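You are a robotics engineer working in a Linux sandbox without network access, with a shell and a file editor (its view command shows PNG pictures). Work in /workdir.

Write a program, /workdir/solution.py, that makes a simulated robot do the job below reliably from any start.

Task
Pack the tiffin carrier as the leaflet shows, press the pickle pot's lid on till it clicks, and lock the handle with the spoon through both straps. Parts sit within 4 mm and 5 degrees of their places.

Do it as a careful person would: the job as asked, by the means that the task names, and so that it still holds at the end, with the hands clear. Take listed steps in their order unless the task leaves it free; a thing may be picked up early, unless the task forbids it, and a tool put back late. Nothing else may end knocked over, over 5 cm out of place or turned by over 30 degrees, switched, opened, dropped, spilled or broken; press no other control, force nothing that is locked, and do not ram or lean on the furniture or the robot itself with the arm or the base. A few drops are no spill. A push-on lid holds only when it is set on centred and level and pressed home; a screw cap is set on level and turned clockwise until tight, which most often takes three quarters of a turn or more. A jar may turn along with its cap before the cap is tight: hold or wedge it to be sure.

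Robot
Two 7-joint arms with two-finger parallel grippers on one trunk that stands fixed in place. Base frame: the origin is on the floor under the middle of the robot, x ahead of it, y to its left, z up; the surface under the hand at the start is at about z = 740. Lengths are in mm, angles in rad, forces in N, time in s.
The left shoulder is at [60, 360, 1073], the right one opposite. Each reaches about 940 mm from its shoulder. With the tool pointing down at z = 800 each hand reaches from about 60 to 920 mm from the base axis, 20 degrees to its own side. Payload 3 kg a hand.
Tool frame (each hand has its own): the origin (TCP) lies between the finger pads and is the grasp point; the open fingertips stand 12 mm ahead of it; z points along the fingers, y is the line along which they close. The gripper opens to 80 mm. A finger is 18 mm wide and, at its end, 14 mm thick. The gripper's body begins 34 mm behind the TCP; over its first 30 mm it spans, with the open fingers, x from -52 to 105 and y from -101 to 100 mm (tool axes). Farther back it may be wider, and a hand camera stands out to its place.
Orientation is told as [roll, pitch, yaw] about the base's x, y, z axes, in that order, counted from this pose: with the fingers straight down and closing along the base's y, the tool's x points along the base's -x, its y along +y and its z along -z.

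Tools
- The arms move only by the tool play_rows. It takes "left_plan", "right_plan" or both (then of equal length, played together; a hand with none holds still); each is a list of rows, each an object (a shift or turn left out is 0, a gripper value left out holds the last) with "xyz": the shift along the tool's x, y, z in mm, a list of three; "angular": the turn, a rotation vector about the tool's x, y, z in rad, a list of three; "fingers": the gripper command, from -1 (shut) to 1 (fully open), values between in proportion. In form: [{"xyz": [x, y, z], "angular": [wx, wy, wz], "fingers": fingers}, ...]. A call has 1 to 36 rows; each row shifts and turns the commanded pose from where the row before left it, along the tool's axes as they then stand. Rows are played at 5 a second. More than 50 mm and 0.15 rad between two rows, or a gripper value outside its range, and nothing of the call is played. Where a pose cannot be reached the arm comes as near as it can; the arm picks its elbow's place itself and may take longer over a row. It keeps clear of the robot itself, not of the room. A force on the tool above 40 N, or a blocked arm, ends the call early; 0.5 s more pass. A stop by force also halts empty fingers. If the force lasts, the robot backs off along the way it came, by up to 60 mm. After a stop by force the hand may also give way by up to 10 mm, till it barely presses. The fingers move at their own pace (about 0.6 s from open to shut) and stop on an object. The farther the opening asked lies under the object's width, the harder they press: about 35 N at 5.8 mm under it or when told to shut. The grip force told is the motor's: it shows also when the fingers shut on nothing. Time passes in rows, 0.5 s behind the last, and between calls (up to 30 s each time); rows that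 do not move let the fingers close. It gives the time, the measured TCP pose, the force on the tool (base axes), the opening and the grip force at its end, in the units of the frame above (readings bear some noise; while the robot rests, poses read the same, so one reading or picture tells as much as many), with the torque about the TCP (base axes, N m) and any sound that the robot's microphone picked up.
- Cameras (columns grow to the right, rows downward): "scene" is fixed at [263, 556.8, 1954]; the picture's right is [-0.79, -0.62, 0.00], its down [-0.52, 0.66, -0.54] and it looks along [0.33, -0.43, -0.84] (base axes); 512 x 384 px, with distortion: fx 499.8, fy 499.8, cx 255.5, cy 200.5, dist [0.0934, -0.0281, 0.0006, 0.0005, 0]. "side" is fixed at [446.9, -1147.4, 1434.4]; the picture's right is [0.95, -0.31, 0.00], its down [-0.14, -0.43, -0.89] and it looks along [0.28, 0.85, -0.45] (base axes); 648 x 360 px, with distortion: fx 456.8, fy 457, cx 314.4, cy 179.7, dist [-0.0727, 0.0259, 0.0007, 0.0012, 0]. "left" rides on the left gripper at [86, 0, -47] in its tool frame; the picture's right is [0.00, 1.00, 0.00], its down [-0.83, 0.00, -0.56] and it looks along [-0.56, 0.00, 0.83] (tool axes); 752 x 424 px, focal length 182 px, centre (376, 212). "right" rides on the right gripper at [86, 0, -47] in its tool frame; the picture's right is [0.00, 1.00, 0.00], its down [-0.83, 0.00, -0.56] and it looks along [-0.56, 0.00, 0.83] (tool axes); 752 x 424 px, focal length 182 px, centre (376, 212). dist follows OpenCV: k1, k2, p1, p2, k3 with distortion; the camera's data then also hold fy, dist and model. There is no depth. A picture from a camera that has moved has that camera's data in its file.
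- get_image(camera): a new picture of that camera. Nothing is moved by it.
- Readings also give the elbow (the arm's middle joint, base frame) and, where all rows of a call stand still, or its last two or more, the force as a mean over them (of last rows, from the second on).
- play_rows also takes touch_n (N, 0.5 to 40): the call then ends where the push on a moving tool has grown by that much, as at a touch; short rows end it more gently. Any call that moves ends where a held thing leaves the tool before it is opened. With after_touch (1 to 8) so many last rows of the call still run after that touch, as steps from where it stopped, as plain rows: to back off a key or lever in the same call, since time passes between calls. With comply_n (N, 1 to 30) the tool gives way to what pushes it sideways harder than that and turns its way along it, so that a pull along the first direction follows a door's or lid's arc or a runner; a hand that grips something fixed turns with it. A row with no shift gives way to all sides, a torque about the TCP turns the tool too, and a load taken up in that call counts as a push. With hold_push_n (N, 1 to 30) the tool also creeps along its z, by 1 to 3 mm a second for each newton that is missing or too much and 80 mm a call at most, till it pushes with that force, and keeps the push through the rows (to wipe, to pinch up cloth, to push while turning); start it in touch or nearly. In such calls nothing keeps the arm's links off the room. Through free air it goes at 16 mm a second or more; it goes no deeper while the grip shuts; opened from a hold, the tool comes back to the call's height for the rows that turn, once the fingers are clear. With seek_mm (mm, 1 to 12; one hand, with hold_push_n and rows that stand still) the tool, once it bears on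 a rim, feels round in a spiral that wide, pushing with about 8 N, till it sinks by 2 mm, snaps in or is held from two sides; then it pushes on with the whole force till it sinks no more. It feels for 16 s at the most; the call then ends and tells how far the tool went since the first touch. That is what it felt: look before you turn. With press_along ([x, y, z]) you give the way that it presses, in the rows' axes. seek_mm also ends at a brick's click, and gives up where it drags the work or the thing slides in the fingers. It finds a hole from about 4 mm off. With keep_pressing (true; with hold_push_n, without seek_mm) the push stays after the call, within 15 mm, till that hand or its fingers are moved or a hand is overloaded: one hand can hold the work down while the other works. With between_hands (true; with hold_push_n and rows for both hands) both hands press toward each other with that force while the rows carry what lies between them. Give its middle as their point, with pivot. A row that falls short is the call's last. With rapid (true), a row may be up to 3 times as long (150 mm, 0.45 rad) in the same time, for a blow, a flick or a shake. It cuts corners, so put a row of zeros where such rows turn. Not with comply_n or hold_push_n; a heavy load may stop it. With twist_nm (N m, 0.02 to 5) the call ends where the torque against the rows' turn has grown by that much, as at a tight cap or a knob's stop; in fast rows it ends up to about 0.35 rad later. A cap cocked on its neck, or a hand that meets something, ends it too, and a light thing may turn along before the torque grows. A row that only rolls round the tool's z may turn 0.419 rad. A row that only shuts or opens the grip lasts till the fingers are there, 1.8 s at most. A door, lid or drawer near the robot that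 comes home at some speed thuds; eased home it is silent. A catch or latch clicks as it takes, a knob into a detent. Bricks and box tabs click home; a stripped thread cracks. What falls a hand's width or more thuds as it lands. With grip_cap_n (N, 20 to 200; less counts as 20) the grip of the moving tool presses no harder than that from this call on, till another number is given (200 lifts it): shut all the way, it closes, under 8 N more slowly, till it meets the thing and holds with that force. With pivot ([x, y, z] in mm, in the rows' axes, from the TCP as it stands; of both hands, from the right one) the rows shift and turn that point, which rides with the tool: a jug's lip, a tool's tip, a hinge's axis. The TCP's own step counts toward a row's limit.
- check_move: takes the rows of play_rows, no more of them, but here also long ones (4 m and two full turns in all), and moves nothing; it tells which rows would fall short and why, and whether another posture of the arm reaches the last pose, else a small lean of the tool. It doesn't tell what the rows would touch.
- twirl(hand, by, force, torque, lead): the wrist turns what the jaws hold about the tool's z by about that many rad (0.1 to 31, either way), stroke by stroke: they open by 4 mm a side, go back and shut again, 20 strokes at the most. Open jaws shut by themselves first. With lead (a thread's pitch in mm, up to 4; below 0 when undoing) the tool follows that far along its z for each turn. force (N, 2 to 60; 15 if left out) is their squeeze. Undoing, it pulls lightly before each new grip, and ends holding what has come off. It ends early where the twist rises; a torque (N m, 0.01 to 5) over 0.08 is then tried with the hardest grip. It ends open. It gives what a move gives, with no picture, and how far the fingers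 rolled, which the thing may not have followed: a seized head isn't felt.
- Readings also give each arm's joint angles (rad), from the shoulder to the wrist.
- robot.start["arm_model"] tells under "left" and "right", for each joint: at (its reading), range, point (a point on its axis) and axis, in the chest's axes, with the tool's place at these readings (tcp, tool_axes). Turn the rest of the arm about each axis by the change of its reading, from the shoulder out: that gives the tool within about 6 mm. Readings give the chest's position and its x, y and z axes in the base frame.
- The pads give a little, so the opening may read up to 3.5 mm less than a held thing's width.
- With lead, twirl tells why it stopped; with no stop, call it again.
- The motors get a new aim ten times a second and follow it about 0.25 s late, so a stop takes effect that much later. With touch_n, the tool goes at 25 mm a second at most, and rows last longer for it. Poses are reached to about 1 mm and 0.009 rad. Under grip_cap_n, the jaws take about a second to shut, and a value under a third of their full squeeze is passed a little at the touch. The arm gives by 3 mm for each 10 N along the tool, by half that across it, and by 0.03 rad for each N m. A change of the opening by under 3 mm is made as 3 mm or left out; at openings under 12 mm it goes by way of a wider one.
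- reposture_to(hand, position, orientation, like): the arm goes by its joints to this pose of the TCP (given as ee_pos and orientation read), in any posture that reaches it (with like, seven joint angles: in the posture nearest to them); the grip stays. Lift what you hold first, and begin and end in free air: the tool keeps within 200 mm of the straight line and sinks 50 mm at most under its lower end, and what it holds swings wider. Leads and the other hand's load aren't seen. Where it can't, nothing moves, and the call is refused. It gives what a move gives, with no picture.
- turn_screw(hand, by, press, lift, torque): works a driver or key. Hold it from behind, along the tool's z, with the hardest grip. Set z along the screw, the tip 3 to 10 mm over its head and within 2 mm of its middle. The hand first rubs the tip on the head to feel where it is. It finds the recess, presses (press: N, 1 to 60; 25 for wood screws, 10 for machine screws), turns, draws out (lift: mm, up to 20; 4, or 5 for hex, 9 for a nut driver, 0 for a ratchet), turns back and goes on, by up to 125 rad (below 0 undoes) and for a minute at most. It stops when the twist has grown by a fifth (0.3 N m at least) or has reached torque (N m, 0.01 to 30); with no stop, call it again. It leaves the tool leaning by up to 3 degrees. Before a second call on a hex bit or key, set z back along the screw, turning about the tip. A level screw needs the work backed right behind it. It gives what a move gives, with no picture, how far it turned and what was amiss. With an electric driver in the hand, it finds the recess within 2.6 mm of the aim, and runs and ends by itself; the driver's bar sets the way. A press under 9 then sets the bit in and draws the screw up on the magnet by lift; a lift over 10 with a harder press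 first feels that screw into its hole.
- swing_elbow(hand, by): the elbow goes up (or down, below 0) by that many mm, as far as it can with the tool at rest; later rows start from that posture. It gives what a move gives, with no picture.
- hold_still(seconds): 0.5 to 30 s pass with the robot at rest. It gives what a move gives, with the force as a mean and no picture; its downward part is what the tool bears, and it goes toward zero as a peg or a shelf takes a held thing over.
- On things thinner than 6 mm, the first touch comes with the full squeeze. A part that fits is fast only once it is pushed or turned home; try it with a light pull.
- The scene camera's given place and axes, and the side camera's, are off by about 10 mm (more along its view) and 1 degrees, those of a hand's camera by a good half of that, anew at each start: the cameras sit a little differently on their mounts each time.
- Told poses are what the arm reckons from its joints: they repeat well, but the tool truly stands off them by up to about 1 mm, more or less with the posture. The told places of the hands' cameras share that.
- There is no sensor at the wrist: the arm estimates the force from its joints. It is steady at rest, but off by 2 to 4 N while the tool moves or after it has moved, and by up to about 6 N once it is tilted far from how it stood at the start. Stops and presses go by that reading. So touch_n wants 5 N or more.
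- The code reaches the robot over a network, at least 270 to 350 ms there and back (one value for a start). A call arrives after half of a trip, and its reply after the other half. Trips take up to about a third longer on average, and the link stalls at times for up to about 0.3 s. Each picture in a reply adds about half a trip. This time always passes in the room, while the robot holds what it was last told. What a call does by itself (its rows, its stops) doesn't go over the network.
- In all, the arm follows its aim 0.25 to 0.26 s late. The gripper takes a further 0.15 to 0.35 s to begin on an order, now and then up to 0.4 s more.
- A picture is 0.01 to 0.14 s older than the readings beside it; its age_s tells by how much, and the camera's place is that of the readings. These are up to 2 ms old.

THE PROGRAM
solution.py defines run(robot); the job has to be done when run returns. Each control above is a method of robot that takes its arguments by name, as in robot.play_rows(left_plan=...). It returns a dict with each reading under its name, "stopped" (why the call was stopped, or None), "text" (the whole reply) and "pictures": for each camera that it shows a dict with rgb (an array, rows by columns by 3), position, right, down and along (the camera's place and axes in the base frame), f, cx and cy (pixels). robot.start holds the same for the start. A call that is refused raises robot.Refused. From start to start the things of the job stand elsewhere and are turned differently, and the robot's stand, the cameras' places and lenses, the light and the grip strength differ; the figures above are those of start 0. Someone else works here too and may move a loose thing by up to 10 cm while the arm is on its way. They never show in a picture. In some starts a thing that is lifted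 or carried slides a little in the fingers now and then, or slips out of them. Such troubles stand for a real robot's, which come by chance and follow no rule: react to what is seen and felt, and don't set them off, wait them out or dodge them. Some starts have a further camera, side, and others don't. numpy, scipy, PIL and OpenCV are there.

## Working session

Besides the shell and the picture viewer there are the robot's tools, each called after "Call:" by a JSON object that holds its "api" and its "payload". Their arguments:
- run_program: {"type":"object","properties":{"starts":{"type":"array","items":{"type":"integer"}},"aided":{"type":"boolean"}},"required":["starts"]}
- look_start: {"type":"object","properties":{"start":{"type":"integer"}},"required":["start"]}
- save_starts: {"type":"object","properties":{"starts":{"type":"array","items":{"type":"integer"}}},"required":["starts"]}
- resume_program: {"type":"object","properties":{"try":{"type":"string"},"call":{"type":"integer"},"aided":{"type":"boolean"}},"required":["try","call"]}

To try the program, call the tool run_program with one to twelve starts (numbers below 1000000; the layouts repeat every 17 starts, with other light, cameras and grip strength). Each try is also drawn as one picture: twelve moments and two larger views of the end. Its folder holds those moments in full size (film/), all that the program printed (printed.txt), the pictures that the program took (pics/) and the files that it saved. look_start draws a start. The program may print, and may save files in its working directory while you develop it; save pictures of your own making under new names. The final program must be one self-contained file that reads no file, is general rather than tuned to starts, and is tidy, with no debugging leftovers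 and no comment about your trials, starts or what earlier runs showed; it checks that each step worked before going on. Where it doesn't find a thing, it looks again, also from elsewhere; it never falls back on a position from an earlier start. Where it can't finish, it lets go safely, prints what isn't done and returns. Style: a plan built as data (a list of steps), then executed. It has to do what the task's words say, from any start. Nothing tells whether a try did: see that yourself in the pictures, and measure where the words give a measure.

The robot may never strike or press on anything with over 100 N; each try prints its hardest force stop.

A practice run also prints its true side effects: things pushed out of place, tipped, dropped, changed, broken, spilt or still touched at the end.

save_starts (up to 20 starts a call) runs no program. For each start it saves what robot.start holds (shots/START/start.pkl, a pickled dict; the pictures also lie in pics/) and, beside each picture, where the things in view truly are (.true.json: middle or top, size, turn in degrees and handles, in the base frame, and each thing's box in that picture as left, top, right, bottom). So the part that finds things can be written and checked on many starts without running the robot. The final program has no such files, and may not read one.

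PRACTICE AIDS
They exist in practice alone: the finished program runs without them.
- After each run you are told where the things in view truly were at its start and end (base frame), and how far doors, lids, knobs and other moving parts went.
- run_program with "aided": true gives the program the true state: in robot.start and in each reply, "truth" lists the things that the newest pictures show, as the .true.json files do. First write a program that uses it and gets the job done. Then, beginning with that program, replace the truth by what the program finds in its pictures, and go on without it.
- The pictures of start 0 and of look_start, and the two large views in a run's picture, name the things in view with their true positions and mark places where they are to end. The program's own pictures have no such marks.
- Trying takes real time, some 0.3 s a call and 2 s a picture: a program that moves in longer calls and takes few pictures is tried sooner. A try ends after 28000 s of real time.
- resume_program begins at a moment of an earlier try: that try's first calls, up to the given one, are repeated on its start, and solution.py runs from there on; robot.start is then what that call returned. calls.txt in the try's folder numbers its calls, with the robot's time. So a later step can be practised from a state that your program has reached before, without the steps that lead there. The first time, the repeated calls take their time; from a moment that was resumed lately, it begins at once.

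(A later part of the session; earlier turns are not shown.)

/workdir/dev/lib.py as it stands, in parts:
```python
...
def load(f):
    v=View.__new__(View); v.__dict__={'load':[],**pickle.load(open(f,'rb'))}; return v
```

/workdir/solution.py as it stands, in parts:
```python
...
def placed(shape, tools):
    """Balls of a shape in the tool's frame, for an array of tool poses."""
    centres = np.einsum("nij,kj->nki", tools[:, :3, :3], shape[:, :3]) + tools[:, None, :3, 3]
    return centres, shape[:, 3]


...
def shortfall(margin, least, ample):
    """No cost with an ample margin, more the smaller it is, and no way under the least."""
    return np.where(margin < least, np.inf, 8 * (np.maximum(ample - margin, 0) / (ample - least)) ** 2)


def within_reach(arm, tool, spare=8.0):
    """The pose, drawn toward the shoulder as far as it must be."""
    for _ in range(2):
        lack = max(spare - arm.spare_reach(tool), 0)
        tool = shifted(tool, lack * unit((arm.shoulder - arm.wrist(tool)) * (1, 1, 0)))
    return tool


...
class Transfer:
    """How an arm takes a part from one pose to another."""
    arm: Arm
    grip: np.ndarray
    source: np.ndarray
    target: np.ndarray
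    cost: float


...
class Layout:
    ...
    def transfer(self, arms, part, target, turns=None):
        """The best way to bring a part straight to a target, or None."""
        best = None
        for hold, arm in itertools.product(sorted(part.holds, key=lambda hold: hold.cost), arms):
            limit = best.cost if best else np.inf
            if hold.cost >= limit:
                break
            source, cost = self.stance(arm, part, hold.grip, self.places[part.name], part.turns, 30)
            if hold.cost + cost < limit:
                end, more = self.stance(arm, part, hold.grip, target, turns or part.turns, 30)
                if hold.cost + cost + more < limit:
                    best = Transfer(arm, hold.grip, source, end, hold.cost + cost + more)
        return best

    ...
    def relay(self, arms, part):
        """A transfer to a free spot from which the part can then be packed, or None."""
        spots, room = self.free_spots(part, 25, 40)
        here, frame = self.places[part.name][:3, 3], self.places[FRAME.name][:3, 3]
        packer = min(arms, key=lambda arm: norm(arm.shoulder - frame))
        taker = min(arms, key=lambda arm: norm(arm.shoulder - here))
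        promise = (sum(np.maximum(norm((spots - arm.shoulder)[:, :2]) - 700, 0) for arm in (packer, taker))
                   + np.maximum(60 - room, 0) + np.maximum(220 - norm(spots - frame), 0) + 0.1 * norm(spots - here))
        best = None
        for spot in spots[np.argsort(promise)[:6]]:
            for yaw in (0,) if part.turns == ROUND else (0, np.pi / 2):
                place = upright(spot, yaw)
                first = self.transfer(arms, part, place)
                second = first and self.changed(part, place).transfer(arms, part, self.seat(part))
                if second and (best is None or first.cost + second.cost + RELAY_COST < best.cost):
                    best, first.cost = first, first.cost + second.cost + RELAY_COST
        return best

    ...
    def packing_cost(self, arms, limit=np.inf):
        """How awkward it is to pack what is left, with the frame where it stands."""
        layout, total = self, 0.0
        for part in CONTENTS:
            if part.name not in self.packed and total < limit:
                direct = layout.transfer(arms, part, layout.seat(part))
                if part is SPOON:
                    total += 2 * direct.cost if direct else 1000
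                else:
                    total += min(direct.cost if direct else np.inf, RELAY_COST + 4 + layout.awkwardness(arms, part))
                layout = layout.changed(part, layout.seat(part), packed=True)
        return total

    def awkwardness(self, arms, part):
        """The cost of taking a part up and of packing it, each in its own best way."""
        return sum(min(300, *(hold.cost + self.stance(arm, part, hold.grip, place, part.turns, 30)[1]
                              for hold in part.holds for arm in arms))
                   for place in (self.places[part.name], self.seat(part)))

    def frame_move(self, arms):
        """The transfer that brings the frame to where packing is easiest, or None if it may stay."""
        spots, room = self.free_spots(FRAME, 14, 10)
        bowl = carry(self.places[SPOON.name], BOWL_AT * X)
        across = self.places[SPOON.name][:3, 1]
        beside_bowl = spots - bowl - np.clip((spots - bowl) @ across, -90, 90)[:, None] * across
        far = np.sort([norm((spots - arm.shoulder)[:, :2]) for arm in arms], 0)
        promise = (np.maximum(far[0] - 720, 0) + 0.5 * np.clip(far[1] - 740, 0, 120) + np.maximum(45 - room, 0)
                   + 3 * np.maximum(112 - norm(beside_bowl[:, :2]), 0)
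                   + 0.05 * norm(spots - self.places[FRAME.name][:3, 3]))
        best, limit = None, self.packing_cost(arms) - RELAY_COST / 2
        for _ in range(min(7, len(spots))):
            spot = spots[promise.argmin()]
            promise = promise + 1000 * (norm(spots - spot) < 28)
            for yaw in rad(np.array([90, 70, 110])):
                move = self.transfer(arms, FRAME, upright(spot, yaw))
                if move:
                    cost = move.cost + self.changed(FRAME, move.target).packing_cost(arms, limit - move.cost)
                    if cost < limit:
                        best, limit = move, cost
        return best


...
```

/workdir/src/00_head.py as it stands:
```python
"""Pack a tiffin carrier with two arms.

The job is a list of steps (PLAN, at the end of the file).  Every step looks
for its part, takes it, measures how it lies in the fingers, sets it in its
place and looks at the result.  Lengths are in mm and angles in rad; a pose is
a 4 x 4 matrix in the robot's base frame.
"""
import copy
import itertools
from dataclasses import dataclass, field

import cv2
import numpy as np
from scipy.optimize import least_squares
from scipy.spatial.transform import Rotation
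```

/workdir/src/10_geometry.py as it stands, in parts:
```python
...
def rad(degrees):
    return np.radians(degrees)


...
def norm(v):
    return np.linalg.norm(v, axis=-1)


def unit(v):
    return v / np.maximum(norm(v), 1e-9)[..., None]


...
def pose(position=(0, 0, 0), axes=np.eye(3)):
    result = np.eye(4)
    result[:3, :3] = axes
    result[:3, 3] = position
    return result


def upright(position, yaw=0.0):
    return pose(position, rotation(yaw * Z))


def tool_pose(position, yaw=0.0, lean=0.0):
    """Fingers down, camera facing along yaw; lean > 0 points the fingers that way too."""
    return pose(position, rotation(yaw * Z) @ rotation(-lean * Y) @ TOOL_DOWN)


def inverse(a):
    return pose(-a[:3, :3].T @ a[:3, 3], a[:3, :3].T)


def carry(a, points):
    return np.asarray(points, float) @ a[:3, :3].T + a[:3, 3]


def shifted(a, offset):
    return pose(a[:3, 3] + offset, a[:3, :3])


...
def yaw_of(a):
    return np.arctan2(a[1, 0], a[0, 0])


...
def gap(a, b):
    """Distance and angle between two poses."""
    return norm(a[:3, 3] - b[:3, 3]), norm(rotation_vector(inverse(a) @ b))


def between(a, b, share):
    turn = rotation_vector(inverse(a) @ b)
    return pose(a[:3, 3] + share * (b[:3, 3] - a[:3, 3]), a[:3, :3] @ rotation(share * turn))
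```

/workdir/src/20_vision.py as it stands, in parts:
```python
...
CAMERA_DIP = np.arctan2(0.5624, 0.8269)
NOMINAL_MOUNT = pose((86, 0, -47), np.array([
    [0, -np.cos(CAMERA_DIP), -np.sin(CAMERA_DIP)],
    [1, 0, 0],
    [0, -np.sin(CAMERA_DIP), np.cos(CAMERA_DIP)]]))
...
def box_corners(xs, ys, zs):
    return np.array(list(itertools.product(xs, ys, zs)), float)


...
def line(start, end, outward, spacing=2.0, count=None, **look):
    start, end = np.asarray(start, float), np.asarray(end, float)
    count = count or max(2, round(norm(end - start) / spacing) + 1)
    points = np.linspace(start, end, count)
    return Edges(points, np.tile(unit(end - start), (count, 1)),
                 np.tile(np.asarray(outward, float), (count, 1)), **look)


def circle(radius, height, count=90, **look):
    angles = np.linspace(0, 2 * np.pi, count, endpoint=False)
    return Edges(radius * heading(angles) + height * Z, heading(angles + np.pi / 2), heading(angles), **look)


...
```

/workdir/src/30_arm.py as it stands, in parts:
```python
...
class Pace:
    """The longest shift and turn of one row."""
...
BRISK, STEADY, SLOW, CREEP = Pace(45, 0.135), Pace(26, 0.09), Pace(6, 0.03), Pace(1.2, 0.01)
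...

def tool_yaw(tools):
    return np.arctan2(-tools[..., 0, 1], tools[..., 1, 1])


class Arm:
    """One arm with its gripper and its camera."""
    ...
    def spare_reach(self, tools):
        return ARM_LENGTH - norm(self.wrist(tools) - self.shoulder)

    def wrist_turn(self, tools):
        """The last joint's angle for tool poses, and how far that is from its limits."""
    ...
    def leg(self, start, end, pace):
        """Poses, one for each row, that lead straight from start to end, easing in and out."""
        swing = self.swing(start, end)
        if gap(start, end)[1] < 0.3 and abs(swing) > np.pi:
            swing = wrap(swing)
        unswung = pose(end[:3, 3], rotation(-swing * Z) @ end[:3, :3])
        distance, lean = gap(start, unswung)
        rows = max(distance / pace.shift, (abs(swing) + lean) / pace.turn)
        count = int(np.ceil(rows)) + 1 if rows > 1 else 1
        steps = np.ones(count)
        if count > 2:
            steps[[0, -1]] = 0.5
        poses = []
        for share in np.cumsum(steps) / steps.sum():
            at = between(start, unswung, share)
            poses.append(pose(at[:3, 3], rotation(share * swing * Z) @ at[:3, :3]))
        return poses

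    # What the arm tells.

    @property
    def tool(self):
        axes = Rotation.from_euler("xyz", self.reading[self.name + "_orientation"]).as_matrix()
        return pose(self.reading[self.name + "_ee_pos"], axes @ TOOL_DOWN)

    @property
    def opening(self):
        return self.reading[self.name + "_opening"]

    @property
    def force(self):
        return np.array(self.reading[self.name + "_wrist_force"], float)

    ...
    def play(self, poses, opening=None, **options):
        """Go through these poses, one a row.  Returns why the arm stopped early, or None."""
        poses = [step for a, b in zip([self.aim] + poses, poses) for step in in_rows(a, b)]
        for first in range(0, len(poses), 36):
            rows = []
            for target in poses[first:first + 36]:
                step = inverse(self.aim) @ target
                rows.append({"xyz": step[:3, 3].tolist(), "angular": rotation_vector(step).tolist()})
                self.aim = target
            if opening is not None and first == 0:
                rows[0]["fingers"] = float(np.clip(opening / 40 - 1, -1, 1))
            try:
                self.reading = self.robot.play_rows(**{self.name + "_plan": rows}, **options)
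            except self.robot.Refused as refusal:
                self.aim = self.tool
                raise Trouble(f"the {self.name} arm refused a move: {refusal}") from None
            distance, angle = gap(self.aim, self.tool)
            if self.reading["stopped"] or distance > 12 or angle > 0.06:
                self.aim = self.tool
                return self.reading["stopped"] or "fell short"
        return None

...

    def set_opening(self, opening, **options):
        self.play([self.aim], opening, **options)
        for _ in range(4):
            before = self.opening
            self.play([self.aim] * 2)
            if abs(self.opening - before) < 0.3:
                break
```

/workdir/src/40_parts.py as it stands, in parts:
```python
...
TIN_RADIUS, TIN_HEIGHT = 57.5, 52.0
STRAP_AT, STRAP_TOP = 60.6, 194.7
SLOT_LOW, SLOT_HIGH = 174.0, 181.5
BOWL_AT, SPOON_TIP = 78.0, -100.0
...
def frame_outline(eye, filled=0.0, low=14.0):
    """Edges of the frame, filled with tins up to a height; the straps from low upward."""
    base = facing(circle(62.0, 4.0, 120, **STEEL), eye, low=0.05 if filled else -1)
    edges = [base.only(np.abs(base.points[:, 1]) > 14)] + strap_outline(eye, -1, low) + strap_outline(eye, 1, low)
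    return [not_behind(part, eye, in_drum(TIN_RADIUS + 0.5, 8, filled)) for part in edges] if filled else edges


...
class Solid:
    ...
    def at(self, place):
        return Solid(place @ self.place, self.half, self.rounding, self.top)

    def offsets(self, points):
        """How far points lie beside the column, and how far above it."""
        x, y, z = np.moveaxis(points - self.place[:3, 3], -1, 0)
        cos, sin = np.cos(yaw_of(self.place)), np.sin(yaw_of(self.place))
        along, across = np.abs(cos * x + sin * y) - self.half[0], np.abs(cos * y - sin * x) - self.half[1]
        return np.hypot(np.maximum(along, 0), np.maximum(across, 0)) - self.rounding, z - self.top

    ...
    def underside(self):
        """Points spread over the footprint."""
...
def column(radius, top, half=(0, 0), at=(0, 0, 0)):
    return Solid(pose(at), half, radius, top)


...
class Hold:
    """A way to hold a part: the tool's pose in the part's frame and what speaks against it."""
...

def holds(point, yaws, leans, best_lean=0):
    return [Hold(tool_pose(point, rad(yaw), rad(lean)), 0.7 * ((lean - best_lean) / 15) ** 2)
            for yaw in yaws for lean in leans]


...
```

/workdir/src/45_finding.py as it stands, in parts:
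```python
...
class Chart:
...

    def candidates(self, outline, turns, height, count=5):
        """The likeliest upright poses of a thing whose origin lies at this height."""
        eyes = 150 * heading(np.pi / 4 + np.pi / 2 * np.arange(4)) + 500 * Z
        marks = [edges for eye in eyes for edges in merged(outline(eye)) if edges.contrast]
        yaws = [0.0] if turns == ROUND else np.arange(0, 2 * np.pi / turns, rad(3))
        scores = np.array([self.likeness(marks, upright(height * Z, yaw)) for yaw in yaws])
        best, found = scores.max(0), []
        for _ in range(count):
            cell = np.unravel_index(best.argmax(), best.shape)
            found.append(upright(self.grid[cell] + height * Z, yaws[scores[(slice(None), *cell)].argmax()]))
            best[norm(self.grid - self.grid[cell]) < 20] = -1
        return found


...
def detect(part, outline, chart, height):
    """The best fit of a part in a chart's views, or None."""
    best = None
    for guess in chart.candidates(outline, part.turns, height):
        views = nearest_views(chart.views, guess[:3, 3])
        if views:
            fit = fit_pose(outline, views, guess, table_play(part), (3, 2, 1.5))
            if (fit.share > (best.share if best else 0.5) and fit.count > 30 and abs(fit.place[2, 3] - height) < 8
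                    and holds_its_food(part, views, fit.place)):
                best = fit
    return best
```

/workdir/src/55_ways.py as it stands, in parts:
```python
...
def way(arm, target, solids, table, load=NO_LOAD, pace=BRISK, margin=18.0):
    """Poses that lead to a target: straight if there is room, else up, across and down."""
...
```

View /workdir/view/a.png

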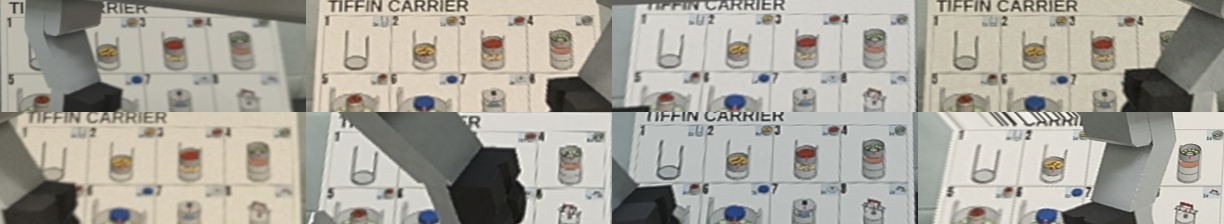

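```bash
cd /workdir && python3 - <<'E'
s=open('src/40_parts.py').read()
a=s.index('def holds(point')
s=s[:a]+'''def holds(point, yaws, leans=((0, 0), (-12, 0.3), (-24, 1.8), (-36, 4), (12, 3))):
    """Holds at a point.  The leans come with their cost: one over 0 brings the camera down near the table."""
    return [Hold(tool_pose(point, rad(yaw), rad(lean)), cost) for yaw in yaws for lean, cost in leans]


@dataclass(eq=False)
class Part:
    name: str
    outline: callable
    solids: list
    turns: int                  # in how many turns about z it looks the same
    holds: list = None
    width: float = None         # between the shut fingers
    gape: float = None          # opening of the fingers round it
    seat: np.ndarray = None     # its place in the frame
    hue: float = None           # of the food in it, in degrees

    def body(self):
        """Convex clouds of points that span the part."""
        return [np.vstack([solid.underside(), solid.underside() + solid.top * Z]) for solid in self.solids]


ROUND = 36


def tin(name, seat, hue):
    return Part(name, tin_outline, [column(TIN_RADIUS, TIN_HEIGHT)], ROUND,
                holds((0, 56, 46), (0, 180)), 3.5, 26, pose(seat * Z), hue)


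FRAME = Part("frame", frame_outline,
             [column(62, 10)] + [column(0, STRAP_TOP, (1.5, 12), (x, 0, 0)) for x in (-STRAP_AT, STRAP_AT)], 2,
             holds((STRAP_AT, 0, 175), (90, -90)), 3, 30)
RICE, CURRY, SALAD = tin("rice tin", 4, 46), tin("curry tin", 50, 12), tin("salad tin", 96, 80)
POT = Part("pickle pot", pot_outline, [column(22, 28)], ROUND,
           holds((0, 0, 31), (0,)), 40, 52, pose(106 * Z))
POT_LID = Part("pot lid", pot_lid_outline, [column(24, 11)], ROUND,
               holds((0, 0, 12.5), (0,)), 46.5, 60, pose(127.5 * Z))
LID = Part("tiffin lid", lid_outline, [column(TIN_RADIUS, 12), column(14, 28)], ROUND,
           holds((0, 0, 25), (0,)), 27, 46, pose(142 * Z))
HANDLE = Part("handle", handle_outline, [column(0, 4, (71, 19)), column(8, 50, (36, 1))], 2,
              holds((0, 0, 43), (0,)), 15, 36, pose(170 * Z))
SPOON = Part("spoon", spoon_outline, [column(5, 1, (95, 0)), column(15, 1, (7, 0), (BOWL_AT, 0, 0))], 1,
             holds((BOWL_AT, 0, 0), (180,), ((15, 0), (22, 0.2))), 27.5, 46, pose((12, 0, 177)))
SPOON_REST = column(0, 18, (60, 16))
SPOON_OVER_REST = 20.5
LEAFLET = Part("leaflet", leaflet_outline,
               [column(0, 53 * (k + 1), (96 - 19 * k, 210), (96, 0, 0)) for k in range(5)], 1)
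TINS = [RICE, CURRY, SALAD]
CONTENTS = TINS + [POT, POT_LID, LID, HANDLE, SPOON]


def carrier_outline(packed, low=14.0):
    """The outline of the frame with these parts in it: straps, base and the uppermost tin or lid."""
    tiers = [part for part in TINS + [LID] if part in packed]

    def outline(eye):
        if not tiers:
            return frame_outline(eye, 0, low)
        top = tiers[-1]
        edges = [edges.at(top.seat) for edges in top.outline(eye - top.seat[:3, 3])]
        return edges + frame_outline(eye, top.seat[2, 3] + top.solids[0].top - 3, low)

    return outline


'''
open('src/40_parts.py','w').write(s)

s=open('src/45_finding.py').read()
s=s.replace('''    def candidates(self, outline, turns, height, count=5):''','''    def candidates(self, outline, yaws, height, count=5):''')
s=s.replace('''        yaws = [0.0] if turns == ROUND else np.arange(0, 2 * np.pi / turns, rad(3))
''','')
s=s.replace('''    best = None
    for guess in chart.candidates(outline, part.turns, height):''','''    spread = np.pi / 4 if part is LEAFLET else np.pi / part.turns
    yaws = [0.0] if part.turns == ROUND else np.arange(-spread, spread, rad(3))
    best = None
    for guess in chart.candidates(outline, yaws, height):''')
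s=s.replace('''    """The best fit of a part in a chart's views, or None."""''','''    """The best fit of a part in a chart's views, or None.  The leaflet faces the robot; the rest lies any way."""''')
open('src/45_finding.py','w').write(s)

s=open('src/30_arm.py').read()
s=s.replace('''            distance, angle = gap(self.aim, self.tool)
''','''            self.sounds += self.reading.get("heard") or ""
            distance, angle = gap(self.aim, self.tool)
''')
a=s.index('    def set_opening')
s=s[:a]+'''    def set_opening(self, opening):
        """Open or shut the fingers.  A jolt may halt them, so the order is given till they rest."""
        for attempt in range(5):
            before = self.opening
            stopped = self.play([self.aim], opening)
            if attempt and not stopped and abs(self.opening - before) < 0.3:
                break


'''
s=s.replace('''    @property
    def force(self):
        return np.array(self.reading[self.name + "_wrist_force"], float)
''','''    @property
    def squeeze(self):
        return self.reading[self.name + "_grasp_force"]
''')
open('src/30_arm.py','w').write(s)
E
cat > src/50_planning.py <<'E'
# ---------------------------------------------------------------- room for the hands

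def balls(radius, xs, ys, zs):
    centres = box_corners(xs, ys, zs)
    return np.column_stack([centres, np.full(len(centres), radius)])


HAND = np.vstack([balls(12, (-10, 10), np.linspace(-91, 91, 11), (-46, -70)),
                  balls(16, (-12, 12), np.linspace(-87, 87, 8), (-94,)),
                  balls(10, (-46,), (-8, 8), (-51, -68)),
                  balls(20, (92,), (0,), (-60,)), balls(9, (66,), (0,), (-72,)), balls(9, (46,), (0,), (-81,)),
                  balls(48, (0,), (0,), (-150, -200)), balls(25, (0,), (-68, 68), (-132,))])
NOTHING = np.zeros((0, 4))


def finger_balls(opening):
    half = opening / 2
    return np.vstack([balls(7, (-3, 3), (-half - y, half + y), (z,)) for y, z in ((7.3, 3.5), (11, -8), (19, -22))])


def placed(shape, tools):
    """Centres and radii of balls given in the tool's frame, for an array of tool poses."""
    centres = np.einsum("nij,kj->nki", tools[:, :3, :3], shape[:, :3]) + tools[:, None, :3, 3]
    return centres, shape[:, 3]


def arm_balls(arm, tools, more=NOTHING):
    """Balls that cover hand, wrist and forearm, and more that ride with the tool."""
    centres, radii = placed(np.vstack([HAND, more]), tools)
    wrist = arm.wrist(tools)
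    forearm = wrist[:, None] + np.array([0, 80, 160, 240])[:, None] * unit(arm.shoulder - wrist)[:, None]
    return np.concatenate([centres, forearm], 1), np.r_[radii, 68, 60, 55, 55]


def clearance(centres, radii, solids, table=-np.inf, ample=60.0):
    """For each pose, the least distance of its balls from the solids and the table."""
    least = np.minimum((centres[..., 2] - radii - table).min(1), ample)
    middles = centres.mean(0)
    spread = norm(centres - middles)[..., None].max((0, 2)) + radii
    for solid in solids:
        near = (solid.distance(middles) - spread < ample) & (centres[..., 2].min(0) - radii < solid.summit + ample)
        if near.any():
            least = np.minimum(least, (solid.distance(centres[:, near]) - radii[near]).min(1))
    return least


def shortfall(margin, least, ample):
    """No cost with an ample margin, more the smaller it is, and no way under the least."""
    return np.where(margin < least, np.inf, 8 * (np.maximum(ample - margin, 0) / (ample - least)) ** 2)


def within_reach(arm, tool, spare=8.0):
    """The pose, drawn toward the shoulder as far as it must be."""
    for _ in range(2):
        lack = max(spare - arm.spare_reach(tool), 0)
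        tool = shifted(tool, lack * unit((arm.shoulder - arm.wrist(tool)) * (1, 1, 0)))
    return tool


def raised(place, height):
    return shifted(place, max(height - place[2, 3], 0) * Z)


def turned_copies(place, turns):
    return np.array([place @ upright((0, 0, 0), 2 * np.pi * k / turns) for k in range(turns)])


def stance_cost(arm, tools, opening, around, under, table, rise=0.0):
    """How awkward each of these tool poses is.

    The fingers may touch the solids under the hand, but not those around it.
    The arm must also reach the pose that lies rise higher.
    """
    higher = tools.copy()
    higher[:, 2, 3] += rise
    turn, turn_left = arm.wrist_turn(tools)
    cost = (shortfall(np.minimum(arm.spare_reach(tools), arm.spare_reach(higher)), 8, 45)
            + shortfall(turn_left, 0.3, 0.7) + 0.1 * turn ** 2)
    able = np.isfinite(cost)
    if able.any():
        room = np.minimum(clearance(*arm_balls(arm, tools[able]), around + under, table, 22),
                          clearance(*placed(finger_balls(opening), tools[able]), around, ample=22))
        cost[able] += shortfall(room, 4, 22)
    return cost


def look_pose(point, distance, yaw, elevation):
    """The tool pose whose camera looks at a point along yaw, from that far and that high."""
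    tool = tool_pose((0, 0, 0), yaw, np.pi / 2 - CAMERA_DIP - elevation)
    camera = tool @ NOMINAL_MOUNT
    return shifted(tool, point - distance * camera[:3, 2] - camera[:3, 3])


# ---------------------------------------------------------------- choosing arms, holds and places

RELAY_COST = 10.0


@dataclass
class Transfer:
    """How an arm takes a part from one pose to another."""
    part: Part
    arm: Arm
    grip: np.ndarray
    source: np.ndarray
    target: np.ndarray
    cost: float


@dataclass
class Layout:
    """Where things are: the loose parts, those in the frame, and what only stands in the way."""
    table: float
    places: dict = field(default_factory=dict)
    packed: tuple = ()
    fixtures: list = field(default_factory=list)
    worktop: np.ndarray = None

    def moved(self, part, place):
        return replace(self, places={**self.places, part: place})

    def packing(self, part):
        return replace(self, packed=self.packed + (part,))

    def seat(self, part):
        return self.places[FRAME] @ part.seat

    def place(self, part):
        return self.seat(part) if part in self.packed else self.places[part]

    def solids_of(self, parts):
        return [solid.at(self.place(part)) for part in parts for solid in part.solids]

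    def solids(self, *but):
        return self.fixtures + self.solids_of(part for part in self.places if part not in but)

    def in_frame(self, part, place):
        return part is not FRAME and norm((place - self.places[FRAME])[:2, 3]) < 20

    def stance(self, arm, part, grip, place):
        """Of a part's poses that look alike, the one in which the arm holds it best, and the cost."""
        places, below, rise = turned_copies(place, part.turns), [], 30
        if self.in_frame(part, place):
            below = [other for other in self.packed if other.turns == ROUND and other is not part]
            rise = max(self.table + STRAP_TOP + 12 - place[2, 3], rise)
            if part is SPOON:
                places = turned_copies(self.places[FRAME], 2) @ part.seat
        under = self.solids_of(below) + [solid.at(place) for solid in part.solids]
        cost = stance_cost(arm, places @ grip, part.gape, self.solids(part, *below), under, self.table, rise)
        return places[cost.argmin()], cost.min()

    def transfer(self, arms, part, target):
        """The best way to bring a part straight to a target, or None."""
        best = None
        for hold, arm in itertools.product(sorted(part.holds, key=lambda hold: hold.cost), arms):
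            limit = best.cost if best else np.inf
            if hold.cost >= limit:
                break
            end, cost = self.stance(arm, part, hold.grip, target)
            if hold.cost + cost < limit:
                source, more = self.stance(arm, part, hold.grip, self.places[part])
                if hold.cost + cost + more < limit:
                    best = Transfer(part, arm, hold.grip, source, end, hold.cost + cost + more)
        return best

    def free_spots(self, part, margin, step):
        """Points of the worktop where the part would stand that far from everything else, and how far."""
        radius = max(norm(solid.underside()[:, :2]).max() for solid in part.solids)
        (x0, y0), (x1, y1) = self.worktop.min(0), self.worktop.max(0)
        spots = box_corners(np.arange(x0, x1, step), np.arange(y0, y1, step), (self.table,))
        spots = spots[[cv2.pointPolygonTest(self.worktop, (x, y), True) > radius for x, y, _ in spots]]
        room = clearance(spots[:, None], np.array([radius]), self.solids(part))
        return spots[room > margin], room[room > margin]

    def relay(self, arms, part):
        """A transfer to a free spot from which the part can then be packed, or None."""
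        spots, room = self.free_spots(part, 20, 30)
        here, frame = self.places[part][:3, 3], self.places[FRAME][:3, 3]
        packer = min(arms, key=lambda arm: norm(arm.shoulder - frame))
        taker = min(arms, key=lambda arm: norm(arm.shoulder - here))
        promise = (sum(np.maximum(norm((spots - arm.shoulder)[:, :2]) - 700, 0) for arm in (packer, taker))
                   + np.maximum(60 - room, 0) + np.maximum(220 - norm(spots - frame), 0) + 0.1 * norm(spots - here))
        best = None
        for spot in spots[np.argsort(promise)[:6]]:
            for yaw in (0,) if part.turns == ROUND else (0, np.pi / 2):
                place = upright(spot, yaw)
                first = self.transfer(arms, part, place)
                second = first and self.moved(part, place).transfer(arms, part, self.seat(part))
                if second and (best is None or first.cost + second.cost + RELAY_COST < best.cost):
                    best = replace(first, cost=first.cost + second.cost + RELAY_COST)
        return best

    def next_transfer(self, arms, part):
        """The next move toward packing a part: to its seat, or to a spot from which that is easier."""
        direct = self.transfer(arms, part, self.seat(part))
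        if part is SPOON or (direct and direct.cost < RELAY_COST + 2):
            return direct
        return min(filter(None, (direct, self.relay(arms, part))), key=lambda move: move.cost, default=None)

    def watch_poses(self, arm, frame, along, holder, holder_tools):
        """Tool poses, low to high, from which an arm sees the spoon's way while the other one holds it."""
        point = carry(frame, (along, 0, SLOT_LOW))
        yaw = yaw_of(frame) + np.pi / 2 * np.sign(np.dot(frame[:3, 1], point - arm.shoulder))
        others, other_radii = arm_balls(holder, holder_tools, finger_balls(SPOON.gape))
        solids = self.solids(SPOON) + [column(20, SLOT_HIGH, (140, 0), (130, 0, 0)).at(frame)]
        poses = []
        for elevation in rad(np.array([10, 27, 45])):
            options = list(itertools.product((165, 200, 240), rad(np.arange(-45, 46, 15))))
            tools = np.array([look_pose(point, distance, yaw + turn, elevation) for distance, turn in options])
            cost = (stance_cost(arm, tools, 80, solids, [], self.table)
                    + [(distance - 165) / 20 + 8 * turn ** 2 for distance, turn in options])
            centres, radii = arm_balls(arm, tools, finger_balls(80))
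            for best in np.argsort(cost)[:np.isfinite(cost).sum()]:
                apart = norm(centres[best][None, :, None] - others[:, None]) - radii[:, None] - other_radii
                if apart.min() > 35:
                    poses.append(tools[best])
                    break
        return poses

    def locking_cost(self, arms):
        move = self.transfer(arms, SPOON, self.seat(SPOON))
        if not move:
            return 1000
        watcher = arms[move.arm is arms[0]]
        tools = np.array([move.target @ pose(back * X) @ move.grip for back in (0, 170)])
        poses = self.watch_poses(watcher, move.target @ inverse(SPOON.seat), STRAP_AT, move.arm, tools)
        start = stance_cost(move.arm, tools[1:], SPOON.gape, self.solids(SPOON), [], self.table)[0]
        return 2 * move.cost + min(start, 500) + (500, 300, 15, 0)[len(poses)]

    def packing_cost(self, arms, limit=np.inf):
        """How awkward it is to pack what is left, with the frame where it stands."""
        layout, total = self, 0.0
        for part in CONTENTS[:-1]:
            if part not in self.packed and total < limit:
                direct = layout.transfer(arms, part, layout.seat(part))
                if direct and direct.cost < RELAY_COST + 4:
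                    total += direct.cost
                else:
                    total += min(direct.cost if direct else np.inf, RELAY_COST + 4 + layout.awkwardness(arms, part))
                layout = layout.packing(part)
        return total + layout.locking_cost(arms) if total < limit else total

    def awkwardness(self, arms, part):
        """The cost of taking a part up and of packing it, each in its own best way."""
        return sum(min(300, *(hold.cost + self.stance(arm, part, hold.grip, place)[1]
                              for hold in part.holds for arm in arms))
                   for place in (self.places[part], self.seat(part)))

    def frame_move(self, arms):
        """The transfer that brings the frame to where packing is easiest, or None if it may stay."""
        spots, room = self.free_spots(FRAME, 14, 10)
        bowl, across = carry(self.places[SPOON], BOWL_AT * X), self.places[SPOON][:3, 1]
        beside_bowl = spots - bowl - np.clip((spots - bowl) @ across, -90, 90)[:, None] * across
        far = np.sort([norm((spots - arm.shoulder)[:, :2]) for arm in arms], 0)
        promise = (np.maximum(far[0] - 720, 0) + 0.5 * np.clip(far[1] - 740, 0, 120) + np.maximum(45 - room, 0)
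                   + 3 * np.maximum(112 - norm(beside_bowl[:, :2]), 0)
                   + 0.05 * norm(spots - self.places[FRAME][:3, 3]))
        best, limit = None, self.packing_cost(arms) - RELAY_COST / 2
        for _ in range(min(8, len(spots))):
            spot = spots[promise.argmin()]
            promise = promise + 1000 * (norm(spots - spot) < 28)
            for yaw in rad(np.array([90, 70, 110])):
                move = self.transfer(arms, FRAME, upright(spot, yaw))
                if move:
                    cost = move.cost + self.moved(FRAME, move.target).packing_cost(arms, limit - move.cost)
                    if cost < limit:
                        best, limit = move, cost
        return best


E
python3 - <<'E'
s=open('/workdir/src/40_parts.py').read()
s=s.replace('''    def offsets(self, points):''','''    @property
    def summit(self):
        return self.place[2, 3] + self.top

    def offsets(self, points):''')
open('/workdir/src/40_parts.py','w').write(s)
s=open('/workdir/src/50_planning.py').read()
s=s.replace("norm(centres - middles)[..., None].max((0, 2))","norm(centres - middles).max(0)")
open('/workdir/src/50_planning.py','w').write(s)
s=open('/workdir/src/00_head.py').read()
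s=s.replace("import dataclass, field","import dataclass, field, replace")
open('/workdir/src/00_head.py','w').write(s)
E
cat > dev/plan_test.py <<'E'
exec(open('/workdir/dev/lib.py').read())
NAMES={'tiffin frame':FRAME,'chicken rice tin':RICE,'curry tin':CURRY,'salad tin':SALAD,'pickle pot':POT,'pickle pot lid':POT_LID,'tiffin lid':LID,'tiffin handle':HANDLE,'tiffin spoon':SPOON}
LEAF={1:(971,36,-10),2:(982,116,-9),3:(977,287,-11),4:(981,63,-7),5:(958,-69,7),6:(963,-2,7),7:(918,-119,-12),8:(1031,-7,-3)}
class Fake:
    def __init__(s,n): s.start=pickle.load(open(f'/workdir/shots/{n}/start.pkl','rb'))
def truth(n):
    T={}
    for f in glob.glob(f'/workdir/shots/{n}/pics/*.true.json'):
        for t in json.load(open(f))['things']: T[t['name']]=t
    return T
def layout_of(T,n=None):
    places={p:upright((*T[k]['centre'][:2],740+20.5*(p is SPOON)),rad(T[k]['yaw'])) for k,p in NAMES.items()}
    r=T['spoon rest']; L=Layout(740.,places,(),[SPOON_REST.at(upright((*r['centre'][:2],740),rad(r['yaw'])))])
    L.worktop=cv2.convexHull(np.vstack([s.underside() for s in L.solids()])[:,:2].astype(np.float32))[:,0]
    if n in LEAF: L.places[LEAFLET]=upright((*LEAF[n][:2],740),rad(LEAF[n][2]))
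    return L
if __name__=='__main__':
  for n in map(int,sys.argv[1:]):
    rb=Fake(n); arms=[Arm(rb,'left'),Arm(rb,'right')]; L=layout_of(truth(n),n); t=time.time()
    m=L.frame_move(arms); t=time.time()-t
    f=L.places[FRAME]; s=f'{n} {t:.0f}s {f[0,3]:.0f},{f[1,3]:.0f}'
    lean=lambda g:-round(np.degrees(np.arcsin(g[2,0])))
    if m: L=L.moved(FRAME,m.target); f=m.target; s+=f' -> {f[0,3]:.0f},{f[1,3]:.0f},{np.degrees(yaw_of(f))%180:.0f} {m.arm.name[0]}{lean(m.grip)} {m.cost:.0f}'
    for p in CONTENTS:
        if p is SPOON: s+=f' | lock {L.locking_cost(arms):.0f}'
        for k in range(2):
            tr=L.next_transfer(arms,p)
            if not tr: s+=f' | {p.name} NONE'; break
            d=L.in_frame(p,tr.target)
            s+=f' | {p.name.split()[0][:4] if p is not POT_LID else "plid"} {tr.arm.name[0]}{lean(tr.grip)} {tr.cost:.0f}'+('' if d else ' RELAY')
            if d: break
            L=L.moved(p,tr.target)
        L=L.packing(p)
    print(s,flush=True)
E
export OMP_NUM_THREADS=1; python3 dev/plan_test.py 0 1 2 3 4 5 6 7 8 > /tmp/p1 & python3 dev/plan_test.py 9 10 11 12 13 14 15 16 > /tmp/p2; wait; cat /tmp/p1 /tmp/p2
```

```text
0 4s 831,-1 -> 734,41,70 l12 10 | rice r0 0 | curr r0 0 | sala l0 0 | pick l0 3 | plid l0 3 | tiff r12 3 | hand r12 3 | lock 10 | spoo r15 5
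1 4s 814,30 -> 725,85,70 l12 8 | rice l0 0 | curr r0 1 | sala l0 0 | pick l0 3 | plid l0 3 | tiff l0 0 | hand r12 4 | lock 9 | spoo r15 5
2 7s 802,-85 -> 756,-127,70 r-12 6 | rice l0 11 RELAY | rice r0 1 | curr r0 0 | sala r0 0 | pick l0 13 RELAY | pick r0 3 | plid l0 13 RELAY | plid r0 3 | tiff r0 0 | hand r0 0 | lock 9 | spoo r15 5
3 4s 751,225 -> 727,217,70 l0 3 | rice l0 0 | curr l-12 9 | sala l0 0 | pick l0 3 | plid l0 3 | tiff l0 0 | hand r0 10 RELAY | hand l0 0 | lock 9 | spoo r15 5
4 5s 772,64 -> 675,155,70 l0 3 | rice l0 0 | curr r0 2 | sala l0 0 | pick l12 6 | plid l0 3 | tiff l0 0 | hand r12 4 | lock 9 | spoo r15 5
5 5s 775,-163 -> 735,-90,70 r0 4 | rice r0 0 | curr r0 0 | sala l-12 2 | pick r0 3 | plid l12 9 | tiff r0 0 | hand r0 0 | lock 10 | spoo r15 5
6 5s 813,85 -> 734,3,70 l-12 8 | rice l0 0 | curr r0 0 | sala l0 0 | pick l0 3 | plid l0 3 | tiff r0 1 | hand r0 1 | lock 9 | spoo r15 5
7 6s 730,1 -> 677,35,70 l0 3 | rice l0 0 | curr r0 0 | sala l-24 11 | pick l12 6 | plid l0 3 | tiff r0 0 | hand r0 0 | lock 10 | spoo r15 5
8 11s 809,120 -> 649,84,90 l0 3 | rice l0 0 | curr r-36 21 RELAY | curr r0 0 | sala l-36 19 | pick l0 3 | plid l0 3 | tiff r0 0 | hand r0 0 | lock 10 | spoo r15 5
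9 4s 749,50 -> 700,8,70 l0 3 | rice l0 0 | curr r0 0 | sala l0 0 | pick l0 3 | plid l0 3 | tiff r0 0 | hand r0 0 | lock 9 | spoo r15 5
10 5s 756,14 -> 792,-53,70 r0 4 | rice l0 7 | curr r0 0 | sala l-12 5 | pick r12 10 | plid l0 16 RELAY | plid r12 5 | tiff r12 3 | hand r12 4 | lock 13 | spoo r15 7
11 4s 819,104 -> 728,14,70 l0 5 | rice l0 0 | curr r0 0 | sala l0 0 | pick l0 3 | plid l0 3 | tiff l0 0 | hand r0 1 | lock 9 | spoo r15 5
12 5s 787,135 -> 702,21,70 l0 3 | rice l0 0 | curr r0 1 | sala l-24 6 | pick l0 4 | plid l0 3 | tiff r0 0 | hand r0 0 | lock 9 | spoo r15 5
13 6s 764,-53 -> 675,-307,70 r0 3 | rice r0 0 | curr r0 1 | sala l0 10 RELAY | sala r0 0 | pick r0 3 | plid l0 13 RELAY | plid r0 3 | tiff r0 0 | hand r-36 12 | lock 25 | spoo r15 5
14 5s 821,43 -> 696,-10,70 r-24 8 | rice r0 0 | curr r0 0 | sala l0 0 | pick l0 3 | plid l0 3 | tiff r0 0 | hand r0 0 | lock 9 | spoo r15 5
15 3s 821,177 -> 723,195,70 l0 3 | rice l0 0 | curr l0 0 | sala l0 0 | pick l0 3 | plid l0 3 | tiff l0 0 | hand r0 10 RELAY | hand l0 0 | lock 9 | spoo r15 5
16 4s 725,10 | rice l0 0 | curr r0 0 | sala l0 0 | pick l0 3 | plid l12 5 | tiff r0 0 | hand r0 1 | lock 9 | spoo r15 5
```

```bash
cd /workdir && sed -i 's/column(8, 50, (36, 1))/column(8, 50, (36, 9))/' src/40_parts.py && sed -i 's/range(min(8, len(spots)))/range(min(14, len(spots)))/' src/50_planning.py && cat > src/55_ways.py <<'E'
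# ---------------------------------------------------------------- ways through the room

def load_balls(part, held):
    """The underside of a part that has this pose in the tool's frame."""
    points = carry(held, np.vstack([solid.underside() for solid in part.solids]))
    return np.column_stack([points, np.zeros(len(points))])


def lift_needed(centres, radii, solids, table, margins):
    """For each pose, how far it must rise for its balls to keep its margin."""
    reach = radii + margins[:, None]
    lift = (table + reach - centres[..., 2]).max(1)
    for solid in solids:
        beside, above = solid.offsets(centres)
        need = np.sqrt(np.maximum(reach ** 2 - np.maximum(beside, 0) ** 2, 0)) - above
        lift = np.maximum(lift, np.where(beside < reach, need, 0).max(1))
    return np.maximum(lift, 0)


def travelled(tools):
    """The level length of a way up to each of its poses; a turn counts as well."""
    steps = norm(np.diff(tools[:, :2, 3], axis=0)) + [70 * gap(a, b)[1] for a, b in zip(tools, tools[1:])]
    return np.r_[0, np.cumsum(steps)]


def over_things(arm, tools, shape, solids, table, slope):
    """A way's poses, each as low as the things below it and the steepest slope allow."""
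    ends = tools[[0, -1], 2, 3]
    along = travelled(tools)
    margins = np.clip(5 + 0.3 * np.minimum(along, along[-1] - along), 5, 18)
    apart = np.abs(along[:, None] - along)
    tools = tools.copy()
    tools[:, 2, 3] = ends.min()
    for _ in range(3):
        heights = tools[:, 2, 3] + lift_needed(*arm_balls(arm, tools, shape), solids, table, margins)
        heights = np.maximum(heights, np.maximum(ends[0] - slope * apart[0], ends[1] - slope * apart[-1]))
        if np.abs(heights - tools[:, 2, 3]).max() < 3:
            break
        tools[:, 2, 3] = (heights - slope * np.maximum(apart - 12, 0)).max(1)
        tools = np.array([within_reach(arm, tool, 4) for tool in tools])
    return tools


def paced(tools, pace):
    """Poses along a finely drawn way, one for each row."""
    steps = np.array([gap(a, b) for a, b in zip(tools, tools[1:])]) / (pace.shift, pace.turn)
    rows = np.r_[0, np.cumsum(np.maximum(steps.max(1), 1e-6))]
    marks = np.interp(easing(rows[-1]) * rows[-1], rows, np.arange(len(tools)))
    index = np.minimum(marks.astype(int), len(tools) - 2)
    return [between(tools[k], tools[k + 1], mark - k) for k, mark in zip(index, marks)]


def way(arm, target, layout, but=(), load=NOTHING):
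    """Poses that lead to a target.  A load goes low, and round other things rather than over them."""
    start, fine = arm.aim, Pace(10, 0.08)
    shape = np.vstack([finger_balls(arm.opening), load])
    routes = [[start] + arm.leg(start, target, fine)]
    if len(load):
        sideways = np.cross(Z, unit((target - start)[:3, 3] * (1, 1, 0)))
        share = np.linspace(0, 1, len(routes[0]))
        for bulge in (-150, -100, -50, 50, 100, 150):
            offsets = bulge * np.minimum(1, 3.5 * np.minimum(share, 1 - share))[:, None] * sideways
            routes.append([shifted(tool, offset) for tool, offset in zip(routes[0], offsets)])
    best, least = None, np.inf
    for route in routes:
        tools = over_things(arm, np.array(route), shape, layout.solids(*but), layout.table, 2.5 if len(load) else 0.8)
        cost = np.sum(np.diff(travelled(tools)) * (1 + (tools[1:, 2, 3] - tools[:, 2, 3].min()) / 20))
        if route is not routes[0]:
            middles = carry(tools[len(tools) // 2], load[:, :3]).mean(0)
            if cv2.pointPolygonTest(layout.worktop, tuple(middles[:2]), True) < 30:
                continue
        if cost < least:
            best, least = tools, cost
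    pace = STEADY if len(load) else BRISK
    poses = arm.leg(start, best[0], pace) if gap(start, best[0])[0] > 1 else []
    poses += paced(best, pace)
    return poses + arm.leg(best[-1], target, pace) if gap(best[-1], target)[0] > 0.1 else poses


E
python3 - <<'E'
s=open('/workdir/src/30_arm.py').read()
s=s.replace('''        rows = max(distance / pace.shift, (abs(swing) + lean) / pace.turn)
        count = int(np.ceil(rows)) + 1 if rows > 1 else 1
        steps = np.ones(count)
        if count > 2:
            steps[[0, -1]] = 0.5
        poses = []
        for share in np.cumsum(steps) / steps.sum():
''','''        poses = []
        for share in easing(max(distance / pace.shift, (abs(swing) + lean) / pace.turn)):
''')
s=s.replace('''def tool_yaw(tools):''','''def easing(rows):
    """The shares of a way that are done after each row; the first row and the last are shorter."""
    steps = np.ones(int(np.ceil(rows)) + 1 if rows > 1 else 1)
    steps[[0, -1]] = 0.5
    return np.cumsum(steps) / steps.sum()


def tool_yaw(tools):''')
s=s.replace("that lead straight from start to end, easing in and out.","that lead straight from start to end.")
open('/workdir/src/30_arm.py','w').write(s)
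E
cat > /tmp/w.py <<'E'
exec(open('/workdir/dev/plan_test.py').read().split("if __name__")[0])
n=int(sys.argv[1]); rb=Fake(n); arms=[Arm(rb,'left'),Arm(rb,'right')]; L=layout_of(truth(n),n)
m=L.frame_move(arms)
if m: L=L.moved(FRAME,m.target)
k=.5; im=np.zeros((300,700,3),np.uint8); P=lambda p:(int((700-p[1])*k),int((1050-p[0])*k))
for so in L.solids():
    for p in so.underside(): cv2.circle(im,P(p),1,(90,90,90),-1)
for p in CONTENTS:
    T=L.next_transfer(arms,p); a=T.arm; held=inverse(T.grip); a.aim=shifted(T.source,15*Z)@T.grip; a.reading=dict(a.reading); a.reading[a.name+'_opening']=p.width
    tgt=raised(T.target,740+STRAP_TOP+14) if L.in_frame(p,T.target) else shifted(T.target,15*Z)
    if p is SPOON: tgt=T.target@pose(190*X)
    t=time.time(); W=way(a,tgt@T.grip,L,[p],load_balls(p,held)); t=time.time()-t
    c=np.array([(w@held)[:3,3] for w in W]); print(p.name,f'{t:.1f}s',(c[:,2]-740).round().astype(int))
    for u,v in zip(c,c[1:]): cv2.line(im,P(u),P(v),(0,int(255-(v[2]-740)),int(v[2]-740)),1)
    L=L.packing(p)
cv2.imwrite('view/a.png',im)
E
python3 /tmp/w.py 4
```

```text
rice tin 0.1s [ 27  52  77 102 126 151 163 176 197 209 213 213 213 213 213 213 213 213 213 211 208 209 209]
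curry tin 0.1s [ 15  21  30  30  30  31  54  77 101 125 149 173 196 212 213 213 213 209 209]
salad tin 0.1s [ 15  18  18  18  20  29  32  33  40  64  89 114 125 150 175 195 210 212 204 209]
pickle pot 0.1s [ 15  18  18  18  18  18  23  47  71  96 119 134 157 181 204 213 213 213 204 209]
pot lid 0.1s [ 15  18  18  18  18  20  42  65  88 112 134 151 164 187 208 213 213 211 204 209]
tiffin lid 0.1s [ 15  16  18  18  18  18  18  18  25  30  31  31  55  79 104 127 150 166 176 196 211 211 206 209]
handle 0.2s [ 15  18  18  18  18  18  18  18  18  18  18  18  18  18  18  18  18  18  18  18  36  60  83  97 101 119 144 164 180 202 213 208 209]
spoon 0.1s [ 36  53  77 102 127 151 165 184 189 174 177]
```

View /workdir/view/a.png

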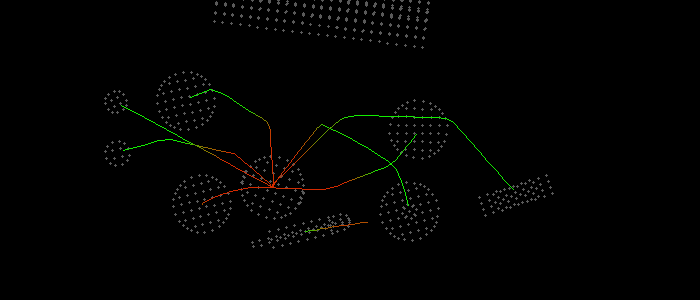

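```bash
cd /workdir && ls src dev && wc -l src/*.py && tail -30 src/55_ways.py
```

```text
dev:
ba.py
base.py
build.py
cal006.pkl
chk.py
crop.py
det_test.py
fing.py
fing2.py
fing3.py
fit_test.py
lay.py
leaf_test.py
lib.py
m1.py
m2.py
m3.py
m4.py
meas.py
mont.py
obs_test.py
plan_test.py
show.py
x1.py
x2.py
x3.py
x_common.py

src:
00_head.py
10_geometry.py
20_vision.py
25_calibration.py
30_arm.py
40_parts.py
45_finding.py
50_planning.py
55_ways.py
   16 src/00_head.py
   87 src/10_geometry.py
  254 src/20_vision.py
  100 src/25_calibration.py
  157 src/30_arm.py
  235 src/40_parts.py
  103 src/45_finding.py
  270 src/50_planning.py
   79 src/55_ways.py
 1301 total
    return [between(tools[k], tools[k + 1], mark - k) for k, mark in zip(index, marks)]


def way(arm, target, layout, but=(), load=NOTHING):
    """Poses that lead to a target.  A load goes low, and round other things rather than over them."""
    start, fine = arm.aim, Pace(10, 0.08)
    shape = np.vstack([finger_balls(arm.opening), load])
    routes = [[start] + arm.leg(start, target, fine)]
    if len(load):
        sideways = np.cross(Z, unit((target - start)[:3, 3] * (1, 1, 0)))
        share = np.linspace(0, 1, len(routes[0]))
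        for bulge in (-150, -100, -50, 50, 100, 150):
            offsets = bulge * np.minimum(1, 3.5 * np.minimum(share, 1 - share))[:, None] * sideways
            routes.append([shifted(tool, offset) for tool, offset in zip(routes[0], offsets)])
    best, least = None, np.inf
    for route in routes:
        tools = over_things(arm, np.array(route), shape, layout.solids(*but), layout.table, 2.5 if len(load) else 0.8)
        cost = np.sum(np.diff(travelled(tools)) * (1 + (tools[1:, 2, 3] - tools[:, 2, 3].min()) / 20))
        if route is not routes[0]:
            middles = carry(tools[len(tools) // 2], load[:, :3]).mean(0)
            if cv2.pointPolygonTest(layout.worktop, tuple(middles[:2]), True) < 30:
                continue
        if cost < least:
            best, least = tools, cost
    pace = STEADY if len(load) else BRISK
    poses = arm.leg(start, best[0], pace) if gap(start, best[0])[0] > 1 else []
    poses += paced(best, pace)
    return poses + arm.leg(best[-1], target, pace) if gap(best[-1], target)[0] > 0.1 else poses
```

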